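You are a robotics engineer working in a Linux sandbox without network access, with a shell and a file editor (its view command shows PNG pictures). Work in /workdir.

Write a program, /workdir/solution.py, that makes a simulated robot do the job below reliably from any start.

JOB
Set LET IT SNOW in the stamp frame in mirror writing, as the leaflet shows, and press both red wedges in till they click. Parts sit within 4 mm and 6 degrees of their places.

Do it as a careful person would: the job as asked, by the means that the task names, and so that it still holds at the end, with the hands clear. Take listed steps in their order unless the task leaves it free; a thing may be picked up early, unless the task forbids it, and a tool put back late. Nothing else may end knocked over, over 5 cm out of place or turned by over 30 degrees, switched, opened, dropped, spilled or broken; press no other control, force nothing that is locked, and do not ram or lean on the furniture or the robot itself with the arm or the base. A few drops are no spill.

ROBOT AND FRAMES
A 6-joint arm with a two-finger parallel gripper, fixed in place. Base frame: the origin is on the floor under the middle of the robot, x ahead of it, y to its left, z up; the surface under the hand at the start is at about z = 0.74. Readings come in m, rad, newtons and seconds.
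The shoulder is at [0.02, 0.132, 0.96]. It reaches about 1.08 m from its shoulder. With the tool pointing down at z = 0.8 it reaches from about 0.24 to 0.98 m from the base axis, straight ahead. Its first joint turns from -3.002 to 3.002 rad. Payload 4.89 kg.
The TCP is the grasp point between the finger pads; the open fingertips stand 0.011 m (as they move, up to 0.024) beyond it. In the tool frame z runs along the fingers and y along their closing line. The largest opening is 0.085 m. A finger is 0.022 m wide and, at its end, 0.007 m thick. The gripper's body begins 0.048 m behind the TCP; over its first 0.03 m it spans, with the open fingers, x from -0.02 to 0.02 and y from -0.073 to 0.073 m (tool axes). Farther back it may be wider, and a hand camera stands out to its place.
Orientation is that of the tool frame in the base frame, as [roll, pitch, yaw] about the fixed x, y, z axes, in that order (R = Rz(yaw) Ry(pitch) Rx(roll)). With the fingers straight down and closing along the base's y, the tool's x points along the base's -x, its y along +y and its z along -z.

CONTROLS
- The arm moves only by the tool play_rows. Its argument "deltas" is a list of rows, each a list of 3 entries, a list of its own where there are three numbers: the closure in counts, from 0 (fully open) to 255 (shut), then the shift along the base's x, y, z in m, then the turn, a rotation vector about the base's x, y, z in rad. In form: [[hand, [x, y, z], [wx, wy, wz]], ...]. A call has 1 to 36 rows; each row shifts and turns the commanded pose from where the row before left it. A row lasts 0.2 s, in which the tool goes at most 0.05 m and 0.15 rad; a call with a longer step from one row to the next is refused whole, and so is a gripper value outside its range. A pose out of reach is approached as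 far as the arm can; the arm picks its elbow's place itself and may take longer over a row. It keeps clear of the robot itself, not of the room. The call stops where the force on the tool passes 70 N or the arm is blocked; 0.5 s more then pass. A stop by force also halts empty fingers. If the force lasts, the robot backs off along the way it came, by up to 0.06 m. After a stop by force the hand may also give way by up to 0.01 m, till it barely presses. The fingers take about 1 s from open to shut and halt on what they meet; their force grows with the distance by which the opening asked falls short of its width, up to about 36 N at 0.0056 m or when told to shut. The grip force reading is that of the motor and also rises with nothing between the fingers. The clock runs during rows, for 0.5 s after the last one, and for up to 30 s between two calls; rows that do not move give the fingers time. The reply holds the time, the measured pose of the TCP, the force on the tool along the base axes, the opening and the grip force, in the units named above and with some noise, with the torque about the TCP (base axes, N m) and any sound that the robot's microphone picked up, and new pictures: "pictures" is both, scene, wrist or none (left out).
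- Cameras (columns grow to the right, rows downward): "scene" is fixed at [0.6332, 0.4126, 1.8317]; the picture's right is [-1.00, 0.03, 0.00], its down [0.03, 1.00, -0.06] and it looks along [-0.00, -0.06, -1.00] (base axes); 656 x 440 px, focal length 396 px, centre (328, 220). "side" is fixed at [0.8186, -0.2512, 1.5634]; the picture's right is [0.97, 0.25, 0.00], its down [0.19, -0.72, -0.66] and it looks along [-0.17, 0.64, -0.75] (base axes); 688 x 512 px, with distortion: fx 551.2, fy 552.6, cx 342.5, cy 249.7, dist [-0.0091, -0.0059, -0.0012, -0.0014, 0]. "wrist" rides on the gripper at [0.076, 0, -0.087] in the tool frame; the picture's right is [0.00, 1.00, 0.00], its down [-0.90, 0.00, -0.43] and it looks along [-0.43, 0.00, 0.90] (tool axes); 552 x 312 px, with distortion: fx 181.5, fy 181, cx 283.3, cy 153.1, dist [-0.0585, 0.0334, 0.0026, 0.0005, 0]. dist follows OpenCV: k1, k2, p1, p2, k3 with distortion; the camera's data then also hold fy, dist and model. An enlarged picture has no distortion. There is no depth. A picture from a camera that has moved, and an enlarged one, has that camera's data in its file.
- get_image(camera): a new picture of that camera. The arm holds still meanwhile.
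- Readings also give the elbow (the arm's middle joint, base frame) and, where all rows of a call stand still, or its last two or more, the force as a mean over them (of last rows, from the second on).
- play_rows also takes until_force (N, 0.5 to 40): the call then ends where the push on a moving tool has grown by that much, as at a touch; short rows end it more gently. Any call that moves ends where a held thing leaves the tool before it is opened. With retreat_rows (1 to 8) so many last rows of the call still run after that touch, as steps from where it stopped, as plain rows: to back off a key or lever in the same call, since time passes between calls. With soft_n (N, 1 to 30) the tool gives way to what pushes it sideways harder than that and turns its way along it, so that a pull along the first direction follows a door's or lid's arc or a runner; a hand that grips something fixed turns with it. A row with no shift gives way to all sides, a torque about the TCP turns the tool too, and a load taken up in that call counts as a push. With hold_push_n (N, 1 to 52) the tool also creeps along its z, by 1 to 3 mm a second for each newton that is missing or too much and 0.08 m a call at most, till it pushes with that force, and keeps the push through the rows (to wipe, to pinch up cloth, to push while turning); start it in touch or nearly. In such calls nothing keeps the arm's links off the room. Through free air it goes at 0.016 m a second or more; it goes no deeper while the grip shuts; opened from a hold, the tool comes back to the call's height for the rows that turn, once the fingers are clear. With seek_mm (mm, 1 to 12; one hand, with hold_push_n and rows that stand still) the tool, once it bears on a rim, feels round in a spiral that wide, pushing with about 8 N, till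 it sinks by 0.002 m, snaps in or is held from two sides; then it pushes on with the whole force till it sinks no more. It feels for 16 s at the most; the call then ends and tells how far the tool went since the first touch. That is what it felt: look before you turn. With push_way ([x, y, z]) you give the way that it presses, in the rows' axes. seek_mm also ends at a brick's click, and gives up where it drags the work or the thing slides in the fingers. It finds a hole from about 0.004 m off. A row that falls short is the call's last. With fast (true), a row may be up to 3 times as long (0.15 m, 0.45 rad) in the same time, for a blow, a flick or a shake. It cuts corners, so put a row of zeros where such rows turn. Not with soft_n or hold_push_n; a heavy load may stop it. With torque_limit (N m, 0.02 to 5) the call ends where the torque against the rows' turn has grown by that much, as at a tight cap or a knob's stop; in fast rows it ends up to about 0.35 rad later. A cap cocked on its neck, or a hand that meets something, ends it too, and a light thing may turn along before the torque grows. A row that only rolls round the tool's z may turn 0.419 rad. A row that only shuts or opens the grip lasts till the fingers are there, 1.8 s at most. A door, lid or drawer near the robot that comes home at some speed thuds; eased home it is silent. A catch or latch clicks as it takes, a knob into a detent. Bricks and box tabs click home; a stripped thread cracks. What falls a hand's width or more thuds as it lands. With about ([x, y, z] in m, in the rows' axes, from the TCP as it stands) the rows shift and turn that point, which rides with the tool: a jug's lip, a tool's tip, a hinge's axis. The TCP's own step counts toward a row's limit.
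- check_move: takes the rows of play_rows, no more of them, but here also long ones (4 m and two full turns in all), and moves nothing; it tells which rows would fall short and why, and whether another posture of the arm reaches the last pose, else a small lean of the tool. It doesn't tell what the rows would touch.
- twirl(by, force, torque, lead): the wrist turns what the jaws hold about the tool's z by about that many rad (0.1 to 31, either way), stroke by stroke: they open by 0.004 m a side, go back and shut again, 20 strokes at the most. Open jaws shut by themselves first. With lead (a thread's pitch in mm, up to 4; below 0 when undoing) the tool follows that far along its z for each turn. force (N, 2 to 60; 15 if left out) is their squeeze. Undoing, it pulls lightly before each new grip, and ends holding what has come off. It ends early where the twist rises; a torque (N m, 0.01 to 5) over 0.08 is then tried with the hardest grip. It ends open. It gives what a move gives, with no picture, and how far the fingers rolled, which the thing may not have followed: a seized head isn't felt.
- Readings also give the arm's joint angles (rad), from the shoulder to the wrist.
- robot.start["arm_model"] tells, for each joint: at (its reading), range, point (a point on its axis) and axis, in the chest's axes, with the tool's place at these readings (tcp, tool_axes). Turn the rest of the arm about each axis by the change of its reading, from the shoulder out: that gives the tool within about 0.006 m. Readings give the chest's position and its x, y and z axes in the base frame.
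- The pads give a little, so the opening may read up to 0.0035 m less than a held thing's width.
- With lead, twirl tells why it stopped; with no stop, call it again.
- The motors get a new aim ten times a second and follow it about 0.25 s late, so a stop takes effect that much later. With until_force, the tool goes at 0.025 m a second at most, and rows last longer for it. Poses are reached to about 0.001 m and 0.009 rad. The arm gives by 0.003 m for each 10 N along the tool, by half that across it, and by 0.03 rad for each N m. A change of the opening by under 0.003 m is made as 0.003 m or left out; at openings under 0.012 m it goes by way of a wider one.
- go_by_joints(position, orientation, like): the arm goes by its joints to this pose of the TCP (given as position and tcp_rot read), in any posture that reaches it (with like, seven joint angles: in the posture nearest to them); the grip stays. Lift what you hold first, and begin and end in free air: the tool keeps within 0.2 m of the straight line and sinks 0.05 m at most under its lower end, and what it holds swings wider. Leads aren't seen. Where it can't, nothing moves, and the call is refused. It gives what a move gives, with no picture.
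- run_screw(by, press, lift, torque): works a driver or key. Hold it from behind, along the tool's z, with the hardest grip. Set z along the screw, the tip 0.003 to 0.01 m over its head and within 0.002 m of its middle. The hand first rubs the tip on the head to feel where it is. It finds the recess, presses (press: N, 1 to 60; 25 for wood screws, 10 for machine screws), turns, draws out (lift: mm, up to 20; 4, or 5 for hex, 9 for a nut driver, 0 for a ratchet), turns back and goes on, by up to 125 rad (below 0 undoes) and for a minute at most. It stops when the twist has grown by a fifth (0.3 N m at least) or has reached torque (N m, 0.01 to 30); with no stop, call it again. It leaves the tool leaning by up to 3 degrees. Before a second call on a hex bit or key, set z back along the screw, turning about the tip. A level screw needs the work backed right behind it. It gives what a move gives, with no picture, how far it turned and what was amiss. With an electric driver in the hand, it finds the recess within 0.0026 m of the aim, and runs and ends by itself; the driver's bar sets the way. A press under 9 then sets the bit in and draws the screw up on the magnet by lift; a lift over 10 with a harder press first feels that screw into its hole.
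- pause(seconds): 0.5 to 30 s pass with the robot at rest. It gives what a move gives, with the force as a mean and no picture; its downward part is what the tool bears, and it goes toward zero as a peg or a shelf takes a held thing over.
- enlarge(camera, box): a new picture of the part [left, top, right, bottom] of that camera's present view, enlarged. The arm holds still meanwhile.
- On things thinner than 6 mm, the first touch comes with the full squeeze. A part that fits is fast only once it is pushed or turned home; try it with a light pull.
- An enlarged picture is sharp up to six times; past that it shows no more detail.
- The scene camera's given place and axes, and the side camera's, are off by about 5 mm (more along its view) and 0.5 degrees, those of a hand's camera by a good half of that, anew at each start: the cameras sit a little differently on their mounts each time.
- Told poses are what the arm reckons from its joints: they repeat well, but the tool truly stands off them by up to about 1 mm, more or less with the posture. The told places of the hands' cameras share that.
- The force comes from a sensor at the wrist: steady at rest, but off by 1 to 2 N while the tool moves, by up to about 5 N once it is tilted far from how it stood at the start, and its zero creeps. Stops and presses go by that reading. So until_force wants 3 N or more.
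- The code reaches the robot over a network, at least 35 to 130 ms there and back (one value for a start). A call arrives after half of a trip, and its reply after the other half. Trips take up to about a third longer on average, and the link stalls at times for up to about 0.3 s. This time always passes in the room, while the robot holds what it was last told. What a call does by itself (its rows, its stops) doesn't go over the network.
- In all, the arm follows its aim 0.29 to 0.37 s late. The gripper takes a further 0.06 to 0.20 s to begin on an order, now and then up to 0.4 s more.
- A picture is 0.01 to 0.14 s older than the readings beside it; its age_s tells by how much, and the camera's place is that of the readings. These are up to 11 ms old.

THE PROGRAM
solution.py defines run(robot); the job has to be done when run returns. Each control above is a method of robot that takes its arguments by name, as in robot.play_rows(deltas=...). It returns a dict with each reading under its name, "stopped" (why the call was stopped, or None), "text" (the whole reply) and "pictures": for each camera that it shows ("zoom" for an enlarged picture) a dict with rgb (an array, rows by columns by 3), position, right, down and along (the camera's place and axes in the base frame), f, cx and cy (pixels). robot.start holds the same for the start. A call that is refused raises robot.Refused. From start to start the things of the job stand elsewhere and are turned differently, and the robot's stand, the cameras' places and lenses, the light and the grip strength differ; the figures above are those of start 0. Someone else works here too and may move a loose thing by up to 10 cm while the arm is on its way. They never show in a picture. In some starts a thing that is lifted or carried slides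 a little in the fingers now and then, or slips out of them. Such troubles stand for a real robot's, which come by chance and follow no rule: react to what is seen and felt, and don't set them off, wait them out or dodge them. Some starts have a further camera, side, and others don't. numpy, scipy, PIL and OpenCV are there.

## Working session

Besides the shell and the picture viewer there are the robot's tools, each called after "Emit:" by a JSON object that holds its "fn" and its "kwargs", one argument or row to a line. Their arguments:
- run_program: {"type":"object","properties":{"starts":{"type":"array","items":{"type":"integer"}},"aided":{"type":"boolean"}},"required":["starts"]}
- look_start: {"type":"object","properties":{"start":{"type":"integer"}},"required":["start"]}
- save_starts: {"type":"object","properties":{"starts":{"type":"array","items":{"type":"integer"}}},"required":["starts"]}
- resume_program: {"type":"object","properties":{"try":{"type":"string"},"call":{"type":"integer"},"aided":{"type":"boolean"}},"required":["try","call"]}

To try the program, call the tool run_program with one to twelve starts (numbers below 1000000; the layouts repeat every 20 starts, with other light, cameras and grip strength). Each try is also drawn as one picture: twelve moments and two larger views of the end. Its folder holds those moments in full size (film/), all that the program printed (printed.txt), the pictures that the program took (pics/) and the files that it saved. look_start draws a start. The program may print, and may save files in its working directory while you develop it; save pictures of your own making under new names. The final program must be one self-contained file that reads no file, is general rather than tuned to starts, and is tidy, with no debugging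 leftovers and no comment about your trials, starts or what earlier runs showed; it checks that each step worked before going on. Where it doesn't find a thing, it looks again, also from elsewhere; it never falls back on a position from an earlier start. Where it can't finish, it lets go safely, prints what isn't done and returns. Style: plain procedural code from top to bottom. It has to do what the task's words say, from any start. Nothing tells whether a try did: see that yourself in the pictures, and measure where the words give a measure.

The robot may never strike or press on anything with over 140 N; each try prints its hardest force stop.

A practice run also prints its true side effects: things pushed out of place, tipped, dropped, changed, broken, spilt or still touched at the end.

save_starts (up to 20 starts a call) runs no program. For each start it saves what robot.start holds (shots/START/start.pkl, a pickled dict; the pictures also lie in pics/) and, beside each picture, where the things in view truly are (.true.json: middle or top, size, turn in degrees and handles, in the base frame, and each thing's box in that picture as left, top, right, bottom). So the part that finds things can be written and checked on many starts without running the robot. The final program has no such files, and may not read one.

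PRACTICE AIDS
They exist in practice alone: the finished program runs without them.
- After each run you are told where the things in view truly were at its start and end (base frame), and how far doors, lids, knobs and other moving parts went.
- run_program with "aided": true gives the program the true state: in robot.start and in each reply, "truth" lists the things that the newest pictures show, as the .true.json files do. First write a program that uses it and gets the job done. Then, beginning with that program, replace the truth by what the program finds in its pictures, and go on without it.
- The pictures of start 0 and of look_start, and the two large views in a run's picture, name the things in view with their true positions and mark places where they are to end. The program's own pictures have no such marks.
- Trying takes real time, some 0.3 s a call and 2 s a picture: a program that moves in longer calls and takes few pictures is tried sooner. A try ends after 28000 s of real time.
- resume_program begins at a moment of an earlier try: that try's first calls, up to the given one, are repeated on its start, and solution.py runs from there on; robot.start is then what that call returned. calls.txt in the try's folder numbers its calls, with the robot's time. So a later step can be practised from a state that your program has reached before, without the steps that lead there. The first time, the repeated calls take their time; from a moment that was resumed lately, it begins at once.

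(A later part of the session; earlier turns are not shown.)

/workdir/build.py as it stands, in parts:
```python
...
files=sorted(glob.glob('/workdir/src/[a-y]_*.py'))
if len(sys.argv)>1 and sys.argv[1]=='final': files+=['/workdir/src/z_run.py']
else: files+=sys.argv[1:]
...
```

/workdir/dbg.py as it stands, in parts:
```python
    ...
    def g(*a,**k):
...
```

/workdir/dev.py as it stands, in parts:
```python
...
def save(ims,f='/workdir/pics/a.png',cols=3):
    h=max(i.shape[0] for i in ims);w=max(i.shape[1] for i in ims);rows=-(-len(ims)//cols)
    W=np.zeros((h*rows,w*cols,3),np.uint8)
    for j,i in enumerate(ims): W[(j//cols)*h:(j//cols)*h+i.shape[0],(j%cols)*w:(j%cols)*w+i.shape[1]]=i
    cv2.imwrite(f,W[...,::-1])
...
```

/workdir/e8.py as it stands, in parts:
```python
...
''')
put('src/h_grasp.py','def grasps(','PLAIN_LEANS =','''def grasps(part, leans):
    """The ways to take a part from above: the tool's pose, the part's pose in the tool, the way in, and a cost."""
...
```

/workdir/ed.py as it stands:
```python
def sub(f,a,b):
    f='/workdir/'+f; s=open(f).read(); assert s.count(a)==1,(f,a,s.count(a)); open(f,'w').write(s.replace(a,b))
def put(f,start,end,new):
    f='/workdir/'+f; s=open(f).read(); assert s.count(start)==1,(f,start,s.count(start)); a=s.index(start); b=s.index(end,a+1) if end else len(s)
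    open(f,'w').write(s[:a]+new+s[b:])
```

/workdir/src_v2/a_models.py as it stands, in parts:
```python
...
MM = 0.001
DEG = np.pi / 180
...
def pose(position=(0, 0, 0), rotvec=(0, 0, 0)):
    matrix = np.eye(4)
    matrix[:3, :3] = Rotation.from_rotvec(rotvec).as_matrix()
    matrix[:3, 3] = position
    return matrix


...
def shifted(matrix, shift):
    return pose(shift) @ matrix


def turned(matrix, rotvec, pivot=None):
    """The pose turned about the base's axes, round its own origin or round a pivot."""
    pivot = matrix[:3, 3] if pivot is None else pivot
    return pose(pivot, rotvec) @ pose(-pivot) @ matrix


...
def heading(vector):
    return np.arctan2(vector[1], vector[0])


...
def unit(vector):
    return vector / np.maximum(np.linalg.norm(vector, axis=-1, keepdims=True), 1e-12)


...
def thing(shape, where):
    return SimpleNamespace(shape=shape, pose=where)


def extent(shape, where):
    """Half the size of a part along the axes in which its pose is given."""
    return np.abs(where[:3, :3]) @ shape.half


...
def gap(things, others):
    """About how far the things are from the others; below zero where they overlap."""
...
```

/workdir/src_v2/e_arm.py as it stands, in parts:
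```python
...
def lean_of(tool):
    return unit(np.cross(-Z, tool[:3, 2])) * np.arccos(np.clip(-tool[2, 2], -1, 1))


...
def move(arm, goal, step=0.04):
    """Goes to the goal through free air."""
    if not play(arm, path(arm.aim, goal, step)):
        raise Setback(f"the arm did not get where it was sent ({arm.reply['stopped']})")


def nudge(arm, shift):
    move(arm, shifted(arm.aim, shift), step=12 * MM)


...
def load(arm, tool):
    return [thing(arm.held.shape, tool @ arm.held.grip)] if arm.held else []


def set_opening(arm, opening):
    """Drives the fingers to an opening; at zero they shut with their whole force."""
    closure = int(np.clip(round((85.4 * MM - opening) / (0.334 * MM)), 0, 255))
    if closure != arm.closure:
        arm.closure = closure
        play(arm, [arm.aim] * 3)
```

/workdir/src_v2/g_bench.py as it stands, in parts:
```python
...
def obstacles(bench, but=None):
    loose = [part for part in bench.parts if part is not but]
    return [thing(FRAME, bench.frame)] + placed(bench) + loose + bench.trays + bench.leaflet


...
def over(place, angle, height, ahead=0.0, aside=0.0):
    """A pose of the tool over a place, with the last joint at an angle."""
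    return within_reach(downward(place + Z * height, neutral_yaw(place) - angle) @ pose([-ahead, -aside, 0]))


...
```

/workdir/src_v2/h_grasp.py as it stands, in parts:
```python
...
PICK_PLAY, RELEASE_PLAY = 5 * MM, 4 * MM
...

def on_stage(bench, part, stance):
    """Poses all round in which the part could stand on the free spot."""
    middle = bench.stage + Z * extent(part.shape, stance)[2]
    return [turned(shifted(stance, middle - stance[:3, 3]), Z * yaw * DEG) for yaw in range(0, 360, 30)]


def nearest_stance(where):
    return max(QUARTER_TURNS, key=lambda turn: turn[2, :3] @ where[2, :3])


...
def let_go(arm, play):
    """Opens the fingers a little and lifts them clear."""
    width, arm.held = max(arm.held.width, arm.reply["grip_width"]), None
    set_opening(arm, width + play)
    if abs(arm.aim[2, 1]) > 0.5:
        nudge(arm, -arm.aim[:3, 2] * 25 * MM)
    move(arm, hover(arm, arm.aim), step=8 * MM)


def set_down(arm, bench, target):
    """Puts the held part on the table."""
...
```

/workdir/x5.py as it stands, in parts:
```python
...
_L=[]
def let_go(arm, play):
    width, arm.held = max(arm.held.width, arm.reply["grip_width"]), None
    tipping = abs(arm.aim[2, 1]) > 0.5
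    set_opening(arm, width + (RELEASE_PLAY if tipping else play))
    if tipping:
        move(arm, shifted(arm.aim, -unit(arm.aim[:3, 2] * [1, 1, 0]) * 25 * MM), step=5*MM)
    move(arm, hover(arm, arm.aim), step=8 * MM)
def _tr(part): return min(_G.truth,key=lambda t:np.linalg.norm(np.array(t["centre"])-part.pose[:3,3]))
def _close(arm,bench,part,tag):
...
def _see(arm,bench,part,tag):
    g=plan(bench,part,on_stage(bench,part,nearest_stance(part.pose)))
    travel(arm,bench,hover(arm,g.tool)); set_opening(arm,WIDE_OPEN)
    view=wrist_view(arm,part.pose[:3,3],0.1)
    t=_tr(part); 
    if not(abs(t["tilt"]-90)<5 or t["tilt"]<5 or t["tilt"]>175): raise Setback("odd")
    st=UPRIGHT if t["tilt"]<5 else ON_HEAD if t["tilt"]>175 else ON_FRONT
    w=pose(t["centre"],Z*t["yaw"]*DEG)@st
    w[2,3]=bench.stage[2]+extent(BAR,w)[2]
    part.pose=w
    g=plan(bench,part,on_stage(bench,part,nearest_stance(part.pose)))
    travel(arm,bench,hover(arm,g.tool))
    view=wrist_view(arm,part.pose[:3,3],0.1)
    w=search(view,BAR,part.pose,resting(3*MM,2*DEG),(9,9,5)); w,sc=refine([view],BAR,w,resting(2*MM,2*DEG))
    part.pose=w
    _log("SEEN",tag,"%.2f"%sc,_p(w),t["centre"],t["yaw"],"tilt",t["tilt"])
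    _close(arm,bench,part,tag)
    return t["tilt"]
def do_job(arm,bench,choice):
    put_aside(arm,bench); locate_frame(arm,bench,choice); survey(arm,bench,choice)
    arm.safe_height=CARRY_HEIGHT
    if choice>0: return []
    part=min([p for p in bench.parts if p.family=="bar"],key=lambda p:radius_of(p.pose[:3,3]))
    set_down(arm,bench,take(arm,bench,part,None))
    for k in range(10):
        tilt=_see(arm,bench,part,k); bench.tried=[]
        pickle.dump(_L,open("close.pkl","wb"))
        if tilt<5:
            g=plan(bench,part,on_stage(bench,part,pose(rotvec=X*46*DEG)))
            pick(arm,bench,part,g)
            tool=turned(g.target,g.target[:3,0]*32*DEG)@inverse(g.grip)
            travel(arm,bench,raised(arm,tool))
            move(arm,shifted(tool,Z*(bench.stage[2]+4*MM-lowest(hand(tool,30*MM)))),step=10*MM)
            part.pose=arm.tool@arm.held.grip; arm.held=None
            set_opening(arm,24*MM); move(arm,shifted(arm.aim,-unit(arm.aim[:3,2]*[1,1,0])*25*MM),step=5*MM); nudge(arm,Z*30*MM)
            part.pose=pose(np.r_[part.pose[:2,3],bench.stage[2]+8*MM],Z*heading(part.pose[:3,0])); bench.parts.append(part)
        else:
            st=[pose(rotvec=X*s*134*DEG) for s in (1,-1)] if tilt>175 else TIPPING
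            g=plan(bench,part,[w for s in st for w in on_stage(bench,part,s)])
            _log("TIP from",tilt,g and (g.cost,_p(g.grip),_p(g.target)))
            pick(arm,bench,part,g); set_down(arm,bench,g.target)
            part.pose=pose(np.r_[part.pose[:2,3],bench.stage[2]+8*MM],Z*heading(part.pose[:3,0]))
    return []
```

Emit:
{"fn": "run_program", "kwargs": {
  "starts": [3,9,14],
  "aided": true
}}

```text
start 3: the program ran to its end; ended at 158 s after 111 calls; force stops 0; side effects: none; picture: runs/032_start3/film.png
truly, at the start (base frame, m): stamp frame middle [0.623, 0.393, 0.749], turned 133.0 degrees; letter l stamp middle [0.393, 0.494, 0.759], turned 46.0 degrees; letter e stamp middle [0.842, 0.148, 0.759], turned -34.0 degrees; letter t stamp middle [0.309, 0.581, 0.759], turned 45.0 degrees; blank spacer middle [0.697, 0.14, 0.757], turned 138.0 degrees; letter i stamp middle [0.806, 0.113, 0.759], turned -131.0 degrees; letter t stamp middle [0.29, 0.487, 0.759], turned 125.0 degrees; snowflake stamp middle [0.43, 0.464, 0.759], turned -131.0 degrees; letter s stamp middle [0.788, 0.045, 0.759], turned 96.0 degrees; letter n stamp middle [0.351, 0.424, 0.759], turned -130.0 degrees; letter o stamp middle [0.7, 0.215, 0.759], turned 89.0 degrees; letter w stamp middle [0.368, 0.537, 0.759], turned -128.0 degrees; snowflake stamp middle [0.771, 0.218, 0.759], turned 128.0 degrees; spacing bar middle [0.432, 0.586, 0.752], turned -49.0 degrees; spacing bar middle [0.843, 0.233, 0.752], turned -37.0 degrees; locking wedge middle [0.475, 0.482, 0.753], turned 76.0 degrees
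truly, at the end (base frame, m): stamp frame middle [0.623, 0.393, 0.749], turned 133.0 degrees; letter l stamp middle [0.384, 0.519, 0.759], turned 44.0 degrees; letter e stamp middle [0.842, 0.148, 0.759], turned -34.0 degrees; letter t stamp middle [0.303, 0.609, 0.759], turned 44.0 degrees; blank spacer middle [0.697, 0.14, 0.757], turned 138.0 degrees; letter i stamp middle [0.806, 0.113, 0.759], turned -131.0 degrees; letter t stamp middle [0.281, 0.516, 0.759], turned 123.0 degrees; snowflake stamp middle [0.42, 0.488, 0.759], turned -133.0 degrees; letter s stamp middle [0.788, 0.045, 0.759], turned 96.0 degrees; letter n stamp middle [0.34, 0.45, 0.759], turned -131.0 degrees; letter o stamp middle [0.7, 0.215, 0.759], turned 89.0 degrees; letter w stamp middle [0.362, 0.565, 0.759], turned -130.0 degrees; snowflake stamp middle [0.771, 0.218, 0.759], turned 128.0 degrees; spacing bar middle [0.527, 0.205, 0.747], turned -148.0 degrees; spacing bar middle [0.843, 0.233, 0.752], turned -37.0 degrees; locking wedge middle [0.466, 0.504, 0.753], turned 74.0 degrees
Setback: the arm did not get where it was sent (None).
Setback: the arm did not get where it was sent (None).
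Not done: the L is not in its place; the E is not in its place; the T is not in its place; the blank is not in its place; the I is not in its place; the T is not in its place; the bar is not in its place; the snowflake is not in its place; the S is not in its place; the N is not in its place; the O is not in its place; the W is not in its place; the snowflake is not in its place; the bar is not in its place; the wedge is not in its place; the wedge is not in its place; a wedge has not clicked; a wedge has not clicked.

start 9: the program ran to its end; ended at 149 s after 107 calls; force stops 0; side effects: none; picture: runs/032_start9/film.png
truly, at the start (base frame, m): stamp frame middle [0.646, 0.357, 0.749], turned -46.0 degrees; letter l stamp middle [0.442, 0.446, 0.759], turned -25.0 degrees; letter e stamp middle [0.862, 0.04, 0.759], turned 72.0 degrees; letter t stamp middle [0.354, 0.551, 0.759], turned -168.0 degrees; blank spacer middle [0.851, 0.133, 0.757], turned 39.0 degrees; letter i stamp middle [0.776, 0.138, 0.759], turned -102.0 degrees; letter t stamp middle [0.396, 0.395, 0.759], turned 71.0 degrees; snowflake stamp middle [0.327, 0.497, 0.759], turned 56.0 degrees; letter s stamp middle [0.746, 0.034, 0.759], turned 130.0 degrees; letter n stamp middle [0.468, 0.398, 0.759], turned -154.0 degrees; letter o stamp middle [0.708, 0.226, 0.754], turned -30.0 degrees; letter w stamp middle [0.474, 0.511, 0.759], turned -128.0 degrees; snowflake stamp middle [0.691, 0.096, 0.759], turned 60.0 degrees; spacing bar middle [0.496, 0.566, 0.752], turned -58.0 degrees; spacing bar middle [0.89, 0.151, 0.752], turned -50.0 degrees; locking wedge middle [0.554, 0.492, 0.757], turned 46.0 degrees
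truly, at the end (base frame, m): stamp frame middle [0.646, 0.357, 0.749], turned -46.0 degrees; letter l stamp middle [0.442, 0.446, 0.759], turned -25.0 degrees; letter e stamp middle [0.862, 0.04, 0.759], turned 72.0 degrees; letter t stamp middle [0.354, 0.551, 0.759], turned -168.0 degrees; blank spacer middle [0.851, 0.133, 0.757], turned 39.0 degrees; letter i stamp middle [0.776, 0.138, 0.759], turned -102.0 degrees; letter t stamp middle [0.396, 0.395, 0.759], turned 71.0 degrees; snowflake stamp middle [0.327, 0.497, 0.759], turned 56.0 degrees; letter s stamp middle [0.746, 0.034, 0.759], turned 130.0 degrees; letter n stamp middle [0.468, 0.398, 0.759], turned -154.0 degrees; letter o stamp middle [0.708, 0.226, 0.754], turned -30.0 degrees; letter w stamp middle [0.474, 0.511, 0.759], turned -128.0 degrees; snowflake stamp middle [0.691, 0.096, 0.759], turned 60.0 degrees; spacing bar middle [0.515, 0.227, 0.749], turned -153.0 degrees; spacing bar middle [0.89, 0.151, 0.752], turned -50.0 degrees; locking wedge middle [0.554, 0.492, 0.757], turned 46.0 degrees
Setback: the arm did not get where it was sent (None).
Setback: the arm did not get where it was sent (None).
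Not done: the L is not in its place; the E is not in its place; the T is not in its place; the blank is not in its place; the I is not in its place; the T is not in its place; the bar is not in its place; the snowflake is not in its place; the S is not in its place; the N is not in its place; the O is not in its place; the W is not in its place; the snowflake is not in its place; the bar is not in its place; the wedge is not in its place; the wedge is not in its place; a wedge has not clicked; a wedge has not clicked.

start 14: the program ran to its end; ended at 130 s after 101 calls; force stops 0; side effects: none; picture: runs/032_start14/film.png
truly, at the start (base frame, m): stamp frame middle [0.464, 0.389, 0.749], turned 48.0 degrees; letter l stamp middle [0.291, 0.495, 0.759], turned -14.0 degrees; letter e stamp middle [0.685, 0.112, 0.759], turned -16.0 degrees; letter t stamp middle [0.264, 0.68, 0.759], turned -130.0 degrees; blank spacer middle [0.547, 0.291, 0.752], turned -157.0 degrees; letter i stamp middle [0.648, 0.393, 0.754], turned -133.0 degrees; letter t stamp middle [0.21, 0.551, 0.759], turned -93.0 degrees; snowflake stamp middle [0.375, 0.584, 0.759], turned -29.0 degrees; letter s stamp middle [0.665, 0.206, 0.759], turned 72.0 degrees; letter n stamp middle [0.331, 0.554, 0.759], turned 19.0 degrees; letter o stamp middle [0.638, 0.311, 0.759], turned 65.0 degrees; letter w stamp middle [0.323, 0.652, 0.759], turned -103.0 degrees; snowflake stamp middle [0.721, 0.368, 0.759], turned 45.0 degrees; spacing bar middle [0.334, 0.692, 0.752], turned -33.0 degrees; spacing bar middle [0.781, 0.194, 0.752], turned 44.0 degrees; locking wedge middle [0.256, 0.639, 0.753], turned -46.0 degrees
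truly, at the end (base frame, m): stamp frame middle [0.464, 0.389, 0.749], turned 48.0 degrees; letter l stamp middle [0.291, 0.495, 0.759], turned -14.0 degrees; letter e stamp middle [0.685, 0.112, 0.759], turned -16.0 degrees; letter t stamp middle [0.264, 0.68, 0.759], turned -130.0 degrees; blank spacer middle [0.547, 0.291, 0.752], turned -157.0 degrees; letter i stamp middle [0.648, 0.393, 0.754], turned -133.0 degrees; letter t stamp middle [0.21, 0.551, 0.759], turned -93.0 degrees; snowflake stamp middle [0.375, 0.584, 0.759], turned -29.0 degrees; letter s stamp middle [0.665, 0.206, 0.759], turned 72.0 degrees; letter n stamp middle [0.331, 0.554, 0.759], turned 19.0 degrees; letter o stamp middle [0.638, 0.311, 0.759], turned 65.0 degrees; letter w stamp middle [0.323, 0.652, 0.759], turned -103.0 degrees; snowflake stamp middle [0.721, 0.368, 0.759], turned 45.0 degrees; spacing bar middle [0.314, 0.329, 0.757], turned -151.0 degrees; spacing bar middle [0.781, 0.194, 0.752], turned 44.0 degrees; locking wedge middle [0.256, 0.639, 0.753], turned -46.0 degrees
Setback: odd.
Not done: the L is not in its place; the E is not in its place; the T is not in its place; the blank is not in its place; the I is not in its place; the T is not in its place; the bar is not in its place; the snowflake is not in its place; the S is not in its place; the N is not in its place; the O is not in its place; the W is not in its place; the snowflake is not in its place; the bar is not in its place; the wedge is not in its place; the wedge is not in its place; a wedge has not clicked; a wedge has not clicked.
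```

```bash
cd /workdir && for s in 3 9 14; do awk '$1>88' runs/032_start$s/trace.txt | cut -c1-190 | head -20; echo; done; python3 - <<'E'
exec(open('/workdir/dev.py').read())
ims=[]
for s in (3,9,14):
    L=pickle.load(open(f'/workdir/runs/032_start{s}/close.pkl','rb'))
    for l in L[:3]: ims.append(np.uint8(255*(l[3]['rgb']/255.)**0.6))
save(ims)
E
```

```text
  97.3 SEEN 0 0.91 [476.6 291.4 747.4 | 0.0 0.0 -150.1] [0.476, 0.291, 0.748] -150.0 tilt 0
 104.8   feel False short [-0.4  0.  -0.1] F [ 0.2 -0.1  0.4] tips [ 25.9 177.2   5. ]
 106.5  picked w 17.8 [-0.1, 0.2, 1.0]
 112.6   play False {} None [0.4635, 0.3154, 0.7948]
 112.6 !! move Setback the arm did not get where it was sent (None) #33
 114.3   play False {} None [0.4618, 0.3134, 0.8418]
 114.3 !! move Setback the arm did not get where it was sent (None) #33
 116.5  load #34 0.94 d [-0.3  0.2  3. ] [-0.  -0.1  0. ] vs spacing bar d=[ 2.1 -1.7  0.1] yaw -0.1
 121.5   play False {} stopped in row 21: the arm was blocked (hand on something outside); the commanded pose is now the measured one [0.464, 0.3187, 0.804]
 121.5   feel True short [  1.    3.9 -46.9] F [-0.2 -0.4  2.9] held [24.0 174.1 57.1 | 88.4 -0.7 77.7]
 138.4 sight [623.5 393.2 745.9 | 0.0 0.0 132.8] [127.  125.7 117.9] vs stamp frame d=[ 0.5  0.2 -3.1] yaw -0.2
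 138.4  frame #45 0.93 d [-0.1 0.1 0.0 | 0.0 0.0 0.0]
 141.5 survey sno:0.99 N:0.99 I:0.99 E:0.99 W:0.98 T:0.98 T:0.97 S:0.97 L:0.96 O:0.96 sno:0.93 bla:0.94 bar:0.96 bar:0.79 wed:0.98 wed:0.97 trays 2 leaflet 1 stage [416.9 322.1 739.9]

  89.1   feel True short [-0.4 -0.1 -6.3] F [-0.6  0.4  1.6] held [22.1 -188.3 -0.2 | -0.1 -0.4 46.6]
  99.2 SEEN 0 0.93 [523.8 211.5 747.4 | 0.0 0.0 179.5] [0.524, 0.212, 0.748] 180.0 tilt 0
 106.7   feel False short [ 0.5  0.  -0.4] F [-0.9  0.9  0.1] tips [  21.4 -188.2    5.3]
 108.4  picked w 18.0 [-0.1, 1.0, 0.2]
 118.0   play False {} None [0.5062, 0.242, 0.7881]
 118.0 !! move Setback the arm did not get where it was sent (None) #33
 119.4   play False {} None [0.5059, 0.2422, 0.8043]
 119.4 !! move Setback the arm did not get where it was sent (None) #33
 130.5 sight [646.6 356.5 745.9 | 0.0 0.0 -46.9] [97.5 98.3 94.3] vs stamp frame d=[ 0.6 -0.5 -3.1] yaw -0.9
 130.5  frame #44 0.89 d [0.1 -0.1 0.0 | 0.0 0.0 -0.1]
 133.3 survey W:0.99 L:0.99 N:0.99 E:0.96 T:0.94 S:0.93 sno:0.92 sno:0.91 I:0.89 T:0.85 O:0.80 bla:0.98 bar:0.99 bar:0.76 wed:0.99 wed:0.97 trays 2 leaflet 1 stage [467.2 247.3 739.9]

 102.7 sight [464.0 389.4 746.0 | 0.0 0.0 48.3] [131.1 132.2 120.4] vs stamp frame d=[-0.   0.4 -3. ] yaw 0.3
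 102.7  frame #40 0.83 d [0.2 0.1 0.0 | 0.0 0.0 -0.0]
 122.4 survey N:0.99 L:0.99 sno:0.99 W:0.98 T:0.97 O:0.97 T:0.97 sno:0.95 I:0.95 E:0.93 bar:0.94 bar:0.84 wed:0.97 wed:0.95 S:0.94 bla:0.90 trays 2 leaflet 1 stage [397.7 242.3 740. ]
Traceback (most recent call last):
  File "<stdin>", line 4, in <module>
FileNotFoundError: [Errno 2] No such file or directory: '/workdir/runs/032_start14/close.pkl'
```

View /workdir/pics/a.png

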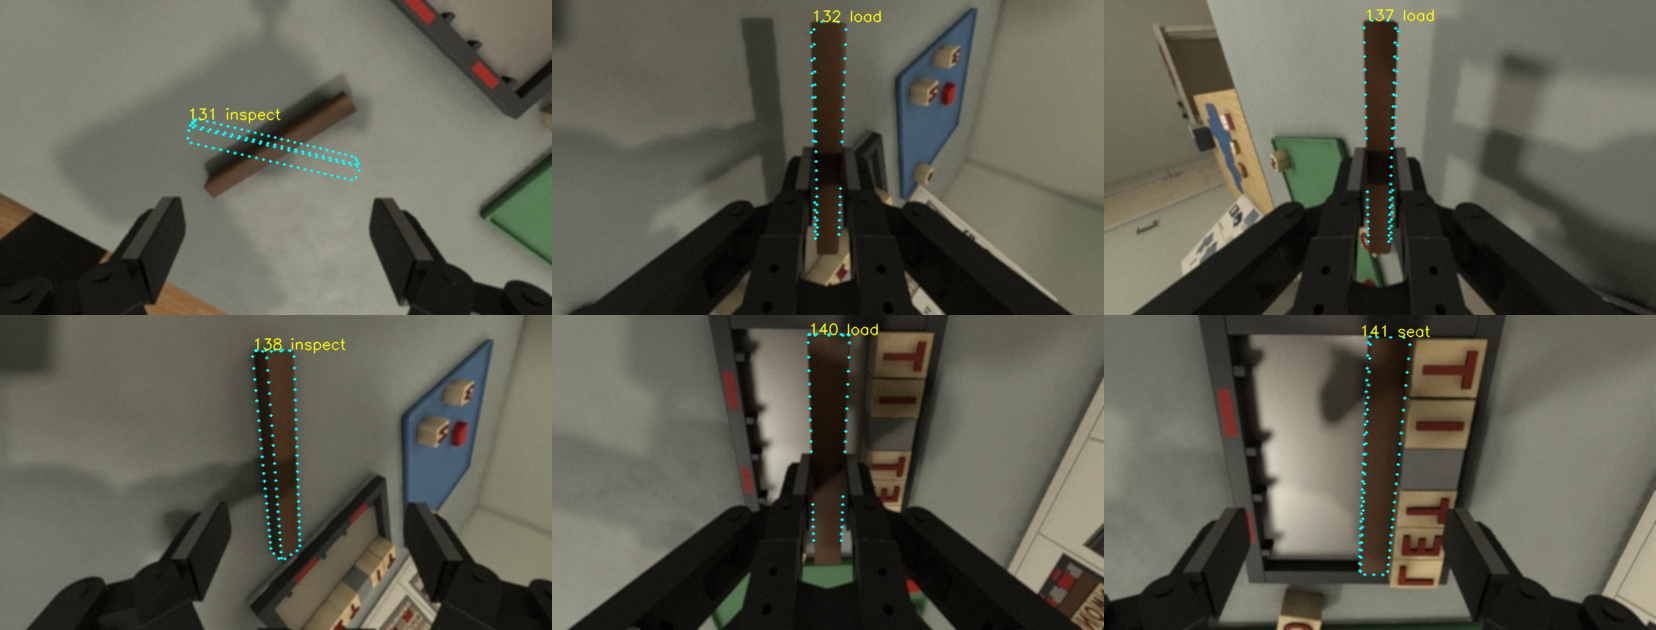

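View /workdir/runs/032_start3/film.png

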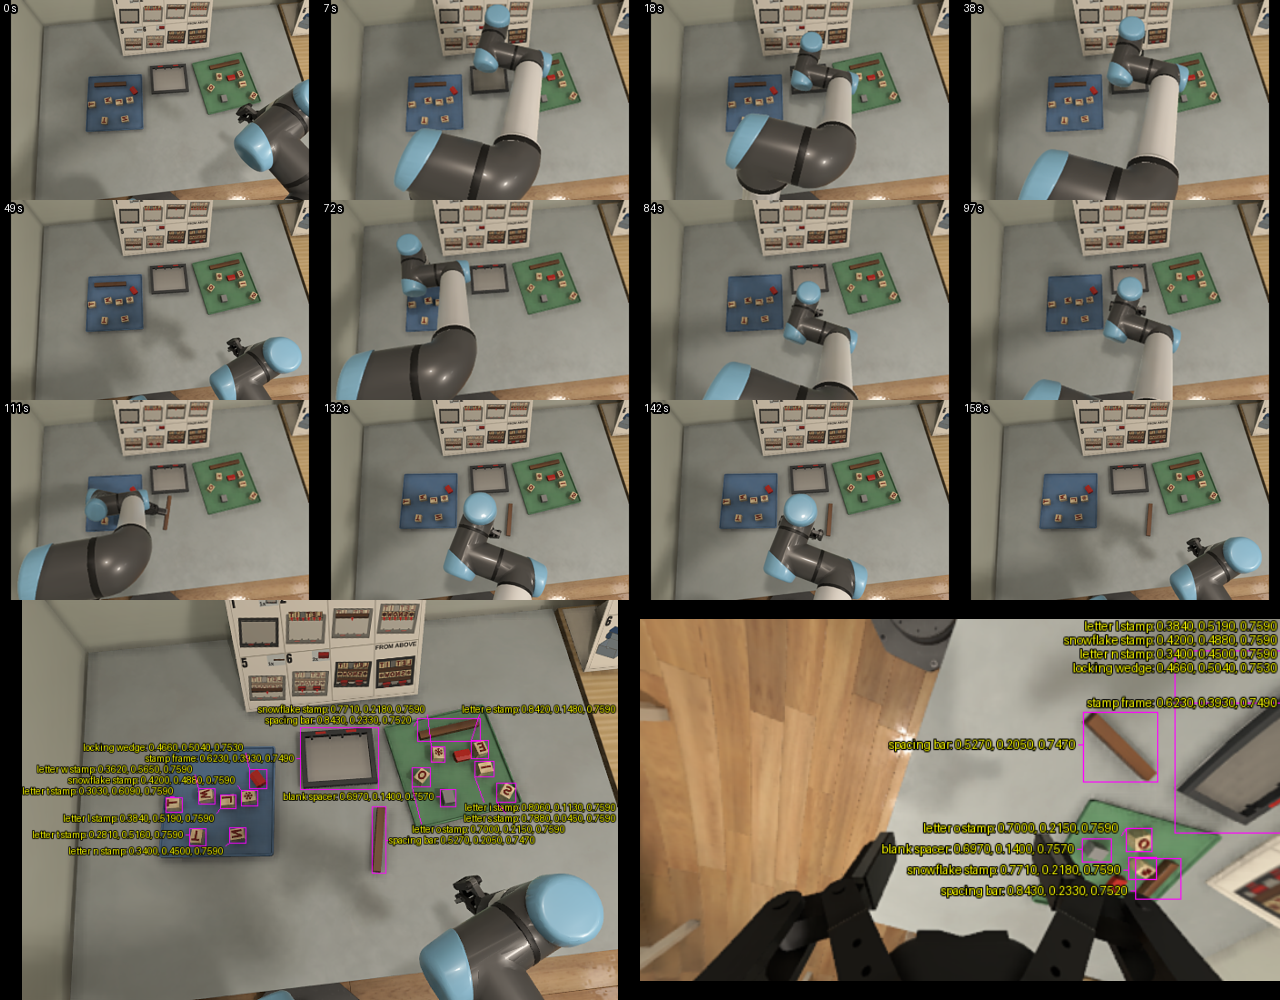

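```bash
cd /workdir && cat runs/032_start14/trace.txt | cut -c1-190 | sed -n 6,18p; python3 - <<'E'
exec(open('/workdir/dev.py').read())
ims=[]
for s in (3,9):
    L=pickle.load(open(f'/workdir/runs/032_start{s}/close.pkl','rb'))
    for l in L[:3]: ims.append(np.uint8(255*(l[3]['rgb']/255.)**0.6))
save(ims)
E
```

```text
  44.5  frame #17 0.91 d [0.1 0.1 0.0 | 0.0 0.0 -0.0]
  51.3 survey L:0.99 sno:0.99 W:0.98 sno:0.98 T:0.97 O:0.97 N:0.97 T:0.95 S:0.95 E:0.94 I:0.93 bla:0.89 bar:0.94 bar:0.90 wed:0.98 wed:0.94 trays 2 leaflet 1 stage [314.4 328.5 740. ]
  51.3  plan 2.2s grip [-0.0 0.0 21.1 | -180.0 0.0 -180.0] cost 0.7 w 18 room 1.4 wrist -1.6 STAGE
  68.7  inspect #27 bar 0.99 [334.2 691.7 752.3 | 0.0 0.0 146.8] moved [3.4 1.9 0. ] vs spacing bar d=[ 0.2 -0.3  0.3] yaw -0.2
  68.7  plan 2.2s grip [0.0 0.0 21.1 | -180.0 0.0 -180.0] cost 0.7 w 18 room 1.4 wrist -1.5 STAGE
  77.0   feel False short [-0.3  1.   0.5] F [ 0.1 -0.4  0.3] tips [139.6 297.    2.7]
  79.1  picked w 18.0 [0.2, -0.1, 0.2]
  85.1  load #28 0.97 d [-0.3  0.1  4.4] [ 0.  -1.1  0. ] vs spacing bar d=[-0.1  0.5 -1.9] yaw -0.2
  87.9   feel True short [-0.  -0.1 -2.6] F [0.1 0.2 0. ] held [-144.8 71.1 12.1 | -0.0 -0.6 -18.4]
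 102.7 sight [464.0 389.4 746.0 | 0.0 0.0 48.3] [131.1 132.2 120.4] vs stamp frame d=[-0.   0.4 -3. ] yaw 0.3
 102.7  frame #40 0.83 d [0.2 0.1 0.0 | 0.0 0.0 -0.0]
 122.4 survey N:0.99 L:0.99 sno:0.99 W:0.98 T:0.97 O:0.97 T:0.97 sno:0.95 I:0.95 E:0.93 bar:0.94 bar:0.84 wed:0.97 wed:0.95 S:0.94 bla:0.90 trays 2 leaflet 1 stage [397.7 242.3 740. ]
```

View /workdir/pics/a.png

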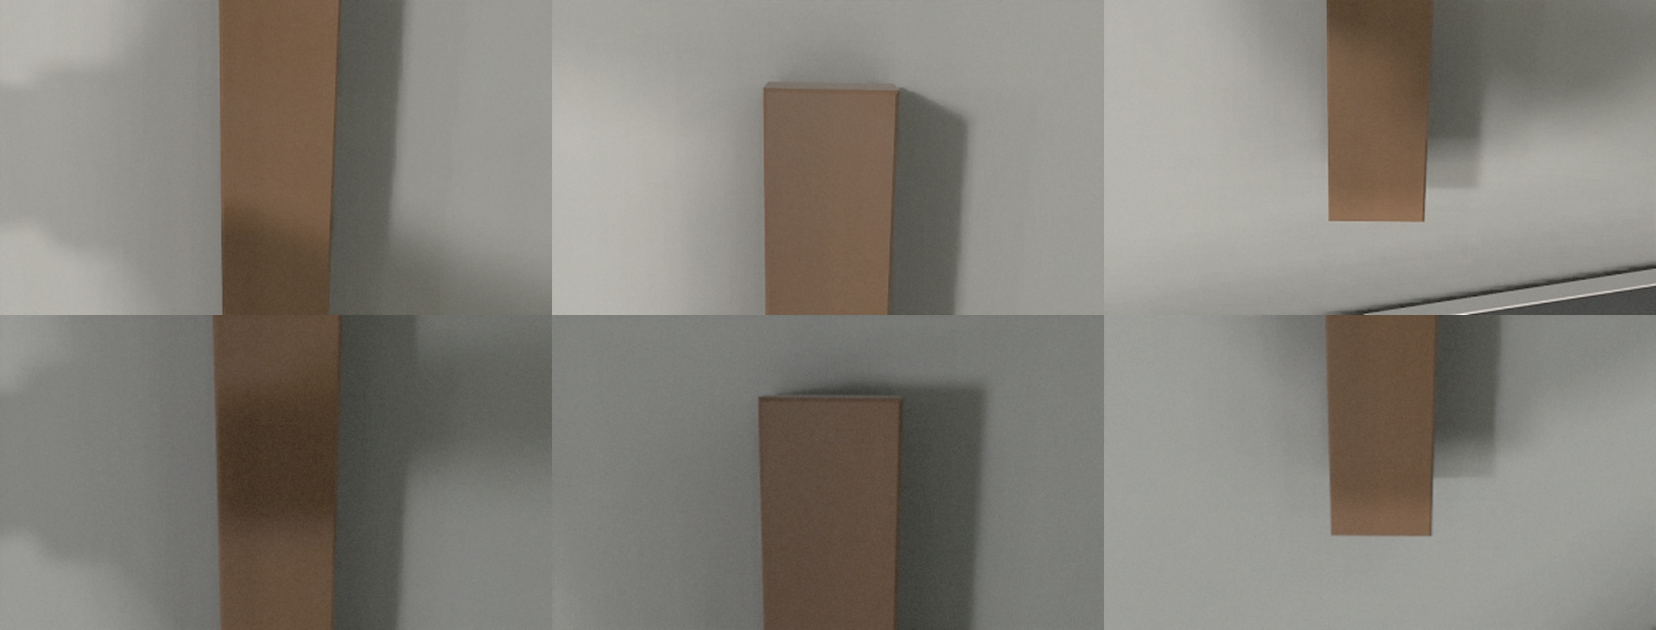

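View /workdir/runs/032_start14/film.png

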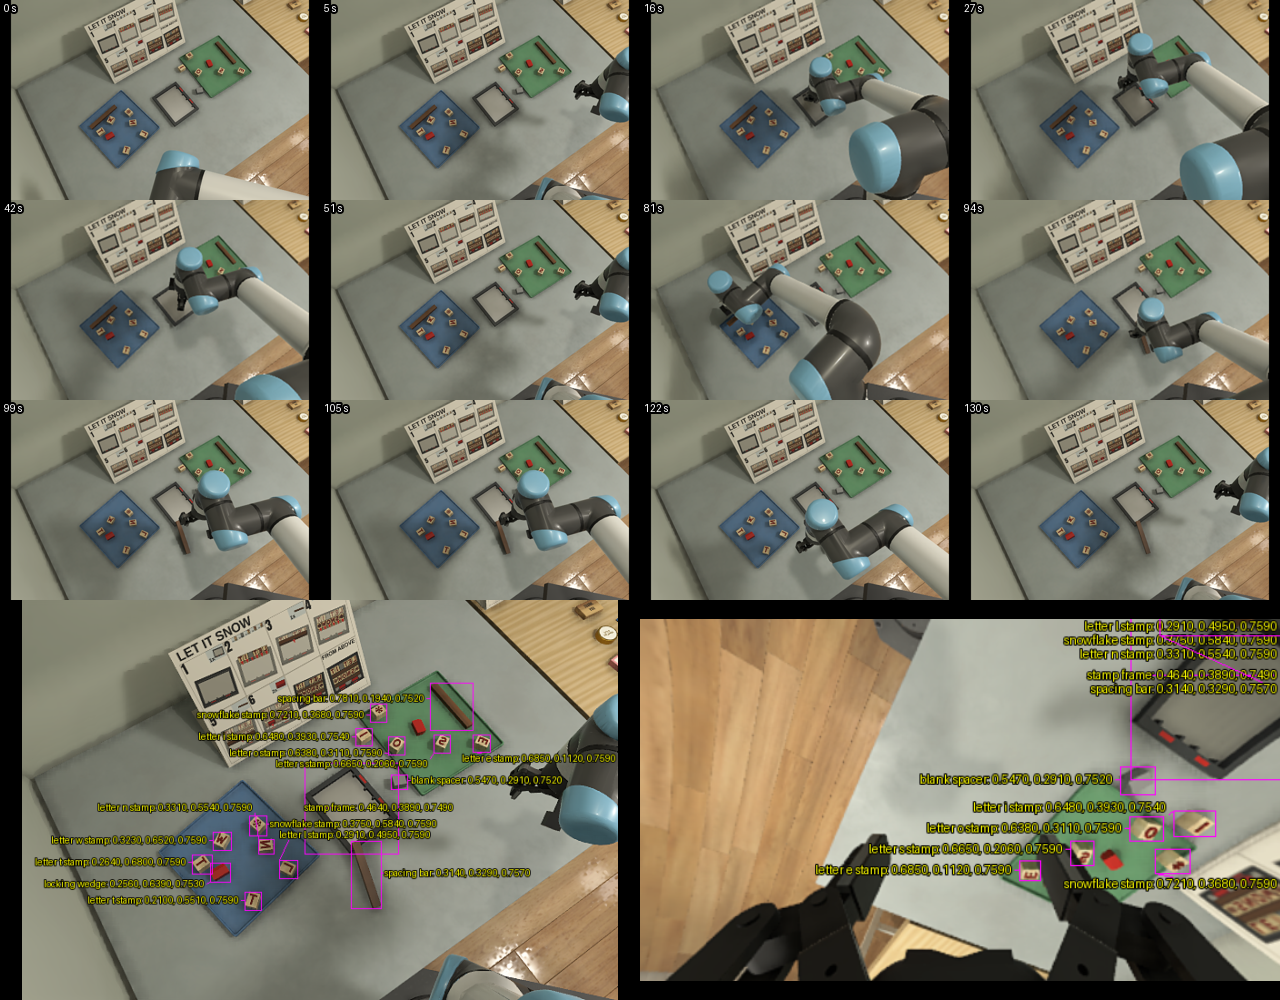

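```bash
cd /workdir && python3 - <<'E'
from ed import *
put('src/h_grasp.py','def on_stage(','def nearest_stance','''def on_stage(bench, part, stance):
    """Poses all round in which the part could stand on the free spot, clear of other things."""
    middle = bench.stage + Z * extent(part.shape, stance)[2]
    poses = [turned(shifted(stance, middle - stance[:3, 3]), Z * yaw * DEG) for yaw in range(0, 360, 30)]
    gaps = [gap([thing(part.shape, where)], obstacles(bench, part)) for where in poses]
    return [where for where, clear in zip(poses, gaps) if clear >= min(max(gaps), 15 * MM)]


''')
sub('src/z_run.py','nearest_stance(part.pose))','nearest_stance(turned(part.pose, -lean_of(arm.tool))))')
sub('src/h_grasp.py','''    set_opening(arm, width + play)
    if abs(arm.aim[2, 1]) > 0.5:
        nudge(arm, -arm.aim[:3, 2] * 25 * MM)
''','''    tipping = abs(arm.aim[2, 1]) > 0.5
    set_opening(arm, width + (RELEASE_PLAY if tipping else play))
    if tipping:
        # Drawn away level, the upper finger pushes the part over.
        move(arm, shifted(arm.aim, -unit(arm.aim[:3, 2] * [1, 1, 0]) * 25 * MM), step=5 * MM)
''')
put('x5.py','def let_go(','def _tr','')
put('x5.py','            tool=turned(g.target','        else:','''            set_down(arm,bench,turned(g.target,g.target[:3,0]*12*DEG))
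            part.pose=pose(np.r_[part.pose[:2,3],bench.stage[2]+8*MM],Z*heading(part.pose[:3,0]))
''')
E
python3 build.py src/z_run.py dbg.py x5.py
```

```text
(no output)
```

Emit:
{"fn": "run_program", "kwargs": {
  "starts": [3,9,14],
  "aided": true
}}

```text
start 3: the program ran to its end; ended at 424 s after 262 calls; force stops 0; side effects: none; picture: runs/033_start3/film.png
truly, at the start (base frame, m): stamp frame middle [0.623, 0.393, 0.749], turned 133.0 degrees; letter l stamp middle [0.393, 0.494, 0.759], turned 46.0 degrees; letter e stamp middle [0.842, 0.148, 0.759], turned -34.0 degrees; letter t stamp middle [0.309, 0.581, 0.759], turned 45.0 degrees; blank spacer middle [0.697, 0.14, 0.757], turned 138.0 degrees; letter i stamp middle [0.806, 0.113, 0.759], turned -131.0 degrees; letter t stamp middle [0.29, 0.487, 0.759], turned 125.0 degrees; snowflake stamp middle [0.43, 0.464, 0.759], turned -131.0 degrees; letter s stamp middle [0.788, 0.045, 0.759], turned 96.0 degrees; letter n stamp middle [0.351, 0.424, 0.759], turned -130.0 degrees; letter o stamp middle [0.7, 0.215, 0.759], turned 89.0 degrees; letter w stamp middle [0.368, 0.537, 0.759], turned -128.0 degrees; snowflake stamp middle [0.771, 0.218, 0.759], turned 128.0 degrees; spacing bar middle [0.432, 0.586, 0.752], turned -49.0 degrees; spacing bar middle [0.843, 0.233, 0.752], turned -37.0 degrees; locking wedge middle [0.475, 0.482, 0.753], turned 76.0 degrees
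truly, at the end (base frame, m): stamp frame middle [0.623, 0.393, 0.749], turned 133.0 degrees; letter l stamp middle [0.377, 0.529, 0.759], turned 42.0 degrees; letter e stamp middle [0.842, 0.148, 0.759], turned -34.0 degrees; letter t stamp middle [0.299, 0.621, 0.759], turned 42.0 degrees; blank spacer middle [0.697, 0.14, 0.757], turned 138.0 degrees; letter i stamp middle [0.806, 0.113, 0.759], turned -131.0 degrees; letter t stamp middle [0.275, 0.529, 0.759], turned 121.0 degrees; snowflake stamp middle [0.412, 0.497, 0.759], turned -135.0 degrees; letter s stamp middle [0.788, 0.045, 0.759], turned 96.0 degrees; letter n stamp middle [0.331, 0.462, 0.759], turned -133.0 degrees; letter o stamp middle [0.7, 0.215, 0.759], turned 89.0 degrees; letter w stamp middle [0.355, 0.573, 0.759], turned -132.0 degrees; snowflake stamp middle [0.771, 0.218, 0.759], turned 128.0 degrees; spacing bar middle [0.48, 0.283, 0.748], turned -150.0 degrees; spacing bar middle [0.843, 0.233, 0.752], turned -37.0 degrees; locking wedge middle [0.459, 0.512, 0.753], turned 73.0 degrees
Not done: the L is not in its place; the E is not in its place; the T is not in its place; the blank is not in its place; the I is not in its place; the T is not in its place; the bar is not in its place; the snowflake is not in its place; the S is not in its place; the N is not in its place; the O is not in its place; the W is not in its place; the snowflake is not in its place; the bar is not in its place; the wedge is not in its place; the wedge is not in its place; a wedge has not clicked; a wedge has not clicked.

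start 9: the program ran to its end; ended at 513 s after 262 calls; force stops 0; side effects: none; picture: runs/033_start9/film.png
truly, at the start (base frame, m): stamp frame middle [0.646, 0.357, 0.749], turned -46.0 degrees; letter l stamp middle [0.442, 0.446, 0.759], turned -25.0 degrees; letter e stamp middle [0.862, 0.04, 0.759], turned 72.0 degrees; letter t stamp middle [0.354, 0.551, 0.759], turned -168.0 degrees; blank spacer middle [0.851, 0.133, 0.757], turned 39.0 degrees; letter i stamp middle [0.776, 0.138, 0.759], turned -102.0 degrees; letter t stamp middle [0.396, 0.395, 0.759], turned 71.0 degrees; snowflake stamp middle [0.327, 0.497, 0.759], turned 56.0 degrees; letter s stamp middle [0.746, 0.034, 0.759], turned 130.0 degrees; letter n stamp middle [0.468, 0.398, 0.759], turned -154.0 degrees; letter o stamp middle [0.708, 0.226, 0.754], turned -30.0 degrees; letter w stamp middle [0.474, 0.511, 0.759], turned -128.0 degrees; snowflake stamp middle [0.691, 0.096, 0.759], turned 60.0 degrees; spacing bar middle [0.496, 0.566, 0.752], turned -58.0 degrees; spacing bar middle [0.89, 0.151, 0.752], turned -50.0 degrees; locking wedge middle [0.554, 0.492, 0.757], turned 46.0 degrees
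truly, at the end (base frame, m): stamp frame middle [0.646, 0.357, 0.749], turned -46.0 degrees; letter l stamp middle [0.44, 0.452, 0.759], turned -26.0 degrees; letter e stamp middle [0.862, 0.04, 0.759], turned 72.0 degrees; letter t stamp middle [0.354, 0.558, 0.759], turned -169.0 degrees; blank spacer middle [0.851, 0.133, 0.757], turned 39.0 degrees; letter i stamp middle [0.776, 0.138, 0.759], turned -102.0 degrees; letter t stamp middle [0.392, 0.402, 0.759], turned 70.0 degrees; snowflake stamp middle [0.325, 0.504, 0.759], turned 55.0 degrees; letter s stamp middle [0.746, 0.034, 0.759], turned 130.0 degrees; letter n stamp middle [0.464, 0.403, 0.759], turned -155.0 degrees; letter o stamp middle [0.708, 0.226, 0.754], turned -30.0 degrees; letter w stamp middle [0.473, 0.516, 0.759], turned -129.0 degrees; snowflake stamp middle [0.691, 0.096, 0.759], turned 60.0 degrees; spacing bar middle [0.528, 0.203, 0.748], turned -151.0 degrees; spacing bar middle [0.89, 0.151, 0.752], turned -50.0 degrees; locking wedge middle [0.552, 0.495, 0.757], turned 45.0 degrees
Not done: the L is not in its place; the E is not in its place; the T is not in its place; the blank is not in its place; the I is not in its place; the T is not in its place; the bar is not in its place; the snowflake is not in its place; the S is not in its place; the N is not in its place; the O is not in its place; the W is not in its place; the snowflake is not in its place; the bar is not in its place; the wedge is not in its place; the wedge is not in its place; a wedge has not clicked; a wedge has not clicked.

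start 14: the program ran to its end; ended at 503 s after 262 calls; force stops 0; side effects: none; picture: runs/033_start14/film.png
truly, at the start (base frame, m): stamp frame middle [0.464, 0.389, 0.749], turned 48.0 degrees; letter l stamp middle [0.291, 0.495, 0.759], turned -14.0 degrees; letter e stamp middle [0.685, 0.112, 0.759], turned -16.0 degrees; letter t stamp middle [0.264, 0.68, 0.759], turned -130.0 degrees; blank spacer middle [0.547, 0.291, 0.752], turned -157.0 degrees; letter i stamp middle [0.648, 0.393, 0.754], turned -133.0 degrees; letter t stamp middle [0.21, 0.551, 0.759], turned -93.0 degrees; snowflake stamp middle [0.375, 0.584, 0.759], turned -29.0 degrees; letter s stamp middle [0.665, 0.206, 0.759], turned 72.0 degrees; letter n stamp middle [0.331, 0.554, 0.759], turned 19.0 degrees; letter o stamp middle [0.638, 0.311, 0.759], turned 65.0 degrees; letter w stamp middle [0.323, 0.652, 0.759], turned -103.0 degrees; snowflake stamp middle [0.721, 0.368, 0.759], turned 45.0 degrees; spacing bar middle [0.334, 0.692, 0.752], turned -33.0 degrees; spacing bar middle [0.781, 0.194, 0.752], turned 44.0 degrees; locking wedge middle [0.256, 0.639, 0.753], turned -46.0 degrees
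truly, at the end (base frame, m): stamp frame middle [0.464, 0.389, 0.749], turned 48.0 degrees; letter l stamp middle [0.291, 0.495, 0.759], turned -14.0 degrees; letter e stamp middle [0.685, 0.112, 0.759], turned -16.0 degrees; letter t stamp middle [0.264, 0.68, 0.759], turned -130.0 degrees; blank spacer middle [0.547, 0.291, 0.752], turned -157.0 degrees; letter i stamp middle [0.648, 0.393, 0.754], turned -133.0 degrees; letter t stamp middle [0.21, 0.551, 0.759], turned -93.0 degrees; snowflake stamp middle [0.411, 0.603, 0.759], turned -24.0 degrees; letter s stamp middle [0.665, 0.206, 0.759], turned 72.0 degrees; letter n stamp middle [0.331, 0.554, 0.759], turned 19.0 degrees; letter o stamp middle [0.638, 0.311, 0.759], turned 65.0 degrees; letter w stamp middle [0.323, 0.652, 0.759], turned -103.0 degrees; snowflake stamp middle [0.721, 0.368, 0.759], turned 45.0 degrees; spacing bar middle [0.323, 0.327, 0.748], turned -91.0 degrees; spacing bar middle [0.781, 0.194, 0.752], turned 44.0 degrees; locking wedge middle [0.256, 0.639, 0.753], turned -46.0 degrees
Not done: the L is not in its place; the E is not in its place; the T is not in its place; the blank is not in its place; the I is not in its place; the T is not in its place; the bar is not in its place; the snowflake is not in its place; the S is not in its place; the N is not in its place; the O is not in its place; the W is not in its place; the snowflake is not in its place; the bar is not in its place; the wedge is not in its place; the wedge is not in its place; a wedge has not clicked; a wedge has not clicked.
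```

```bash
cd /workdir && for s in 3 9 14; do grep -E "SEEN|TIP|!!|blocked" runs/033_start$s/trace.txt | cut -c1-150 | sed 's/\[0\.[0-9]*, 0\.[0-9]*, /[/' ; echo; done
```

```text
  97.0 SEEN 0 0.96 [476.5 291.4 747.6 | 0.0 0.0 -149.7] [0.748] -150.0 tilt 0
 128.4 SEEN 1 0.95 [475.7 288.9 747.6 | 0.0 0.0 -150.1] [0.748] -150.0 tilt 0
 160.8 SEEN 2 0.92 [480.9 282.8 747.6 | 0.0 0.0 -150.4] [0.748] -150.0 tilt 0
 197.6 SEEN 3 0.90 [480.8 282.2 747.6 | 0.0 0.0 -150.1] [0.748] -150.0 tilt 0
 234.7 SEEN 4 0.95 [478.6 285.0 747.6 | 0.0 0.0 -150.8] [0.748] -151.0 tilt 0
 267.3 SEEN 5 0.95 [479.6 283.0 747.6 | 0.0 0.0 -150.8] [0.748] -151.0 tilt 0
 299.5 SEEN 6 0.94 [479.7 282.8 747.6 | 0.0 0.0 -150.5] [0.748] -151.0 tilt 0
 331.7 SEEN 7 0.95 [480.3 282.2 747.6 | 0.0 0.0 -151.8] [0.748] -152.0 tilt 0
 364.1 SEEN 8 0.95 [478.6 285.4 747.6 | 0.0 0.0 -150.9] [0.748] -151.0 tilt 0
 396.7 SEEN 9 0.93 [480.6 282.4 747.6 | 0.0 0.0 -150.6] [0.748] -151.0 tilt 0

  99.8 SEEN 0 0.97 [523.5 212.4 747.6 | 0.0 0.0 179.6] [0.748] -180.0 tilt 0
 133.5 SEEN 1 0.97 [526.7 203.6 747.6 | 0.0 0.0 -151.8] [0.748] -151.0 tilt 0
 173.1 SEEN 2 0.96 [527.1 204.6 747.6 | 0.0 0.0 -151.7] [0.748] -151.0 tilt 0
 216.8 SEEN 3 0.95 [527.8 204.5 747.6 | 0.0 0.0 -151.8] [0.748] -151.0 tilt 0
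 260.8 SEEN 4 0.95 [528.2 204.0 747.6 | 0.0 0.0 -151.7] [0.748] -151.0 tilt 0
 304.8 SEEN 5 0.94 [528.3 204.0 747.6 | 0.0 0.0 -151.6] [0.748] -151.0 tilt 0
 348.4 SEEN 6 0.96 [528.3 204.0 747.6 | 0.0 0.0 -151.7] [0.748] -151.0 tilt 0
 392.4 SEEN 7 0.97 [528.7 204.9 747.6 | 0.0 0.0 -151.4] [0.748] -151.0 tilt 0
 436.5 SEEN 8 0.95 [527.9 203.9 747.6 | 0.0 0.0 -151.9] [0.748] -151.0 tilt 0
 480.0 SEEN 9 0.96 [527.3 205.4 747.6 | 0.0 0.0 -151.8] [0.748] -151.0 tilt 0

  97.7 SEEN 0 0.93 [313.1 328.4 747.5 | 0.0 0.0 -90.2] [0.748] -90.0 tilt 0
 139.0 SEEN 1 0.95 [322.6 326.6 747.5 | 0.0 0.0 -91.4] [0.748] -91.0 tilt 0
 176.0 SEEN 2 0.89 [322.0 326.8 747.5 | 0.0 0.0 -91.3] [0.748] -91.0 tilt 0
 218.5 SEEN 3 0.86 [321.6 326.9 747.5 | 0.0 0.0 -91.5] [0.748] -91.0 tilt 0
 260.2 SEEN 4 0.91 [322.7 327.0 747.5 | 0.0 0.0 -91.0] [0.748] -91.0 tilt 0
 302.1 SEEN 5 0.86 [319.8 327.5 747.5 | 0.0 0.0 -91.7] [0.748] -91.0 tilt 0
 344.1 SEEN 6 0.88 [321.6 326.0 747.5 | 0.0 0.0 -91.3] [0.748] -91.0 tilt 0
 386.1 SEEN 7 0.89 [322.0 328.0 747.5 | 0.0 0.0 -91.4] [0.748] -91.0 tilt 0
 428.1 SEEN 8 0.93 [319.1 328.4 747.5 | 0.0 0.0 -91.5] [0.748] -91.0 tilt 0
 469.4 SEEN 9 0.91 [323.3 326.3 747.5 | 0.0 0.0 -91.2] [0.748] -91.0 tilt 0
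```

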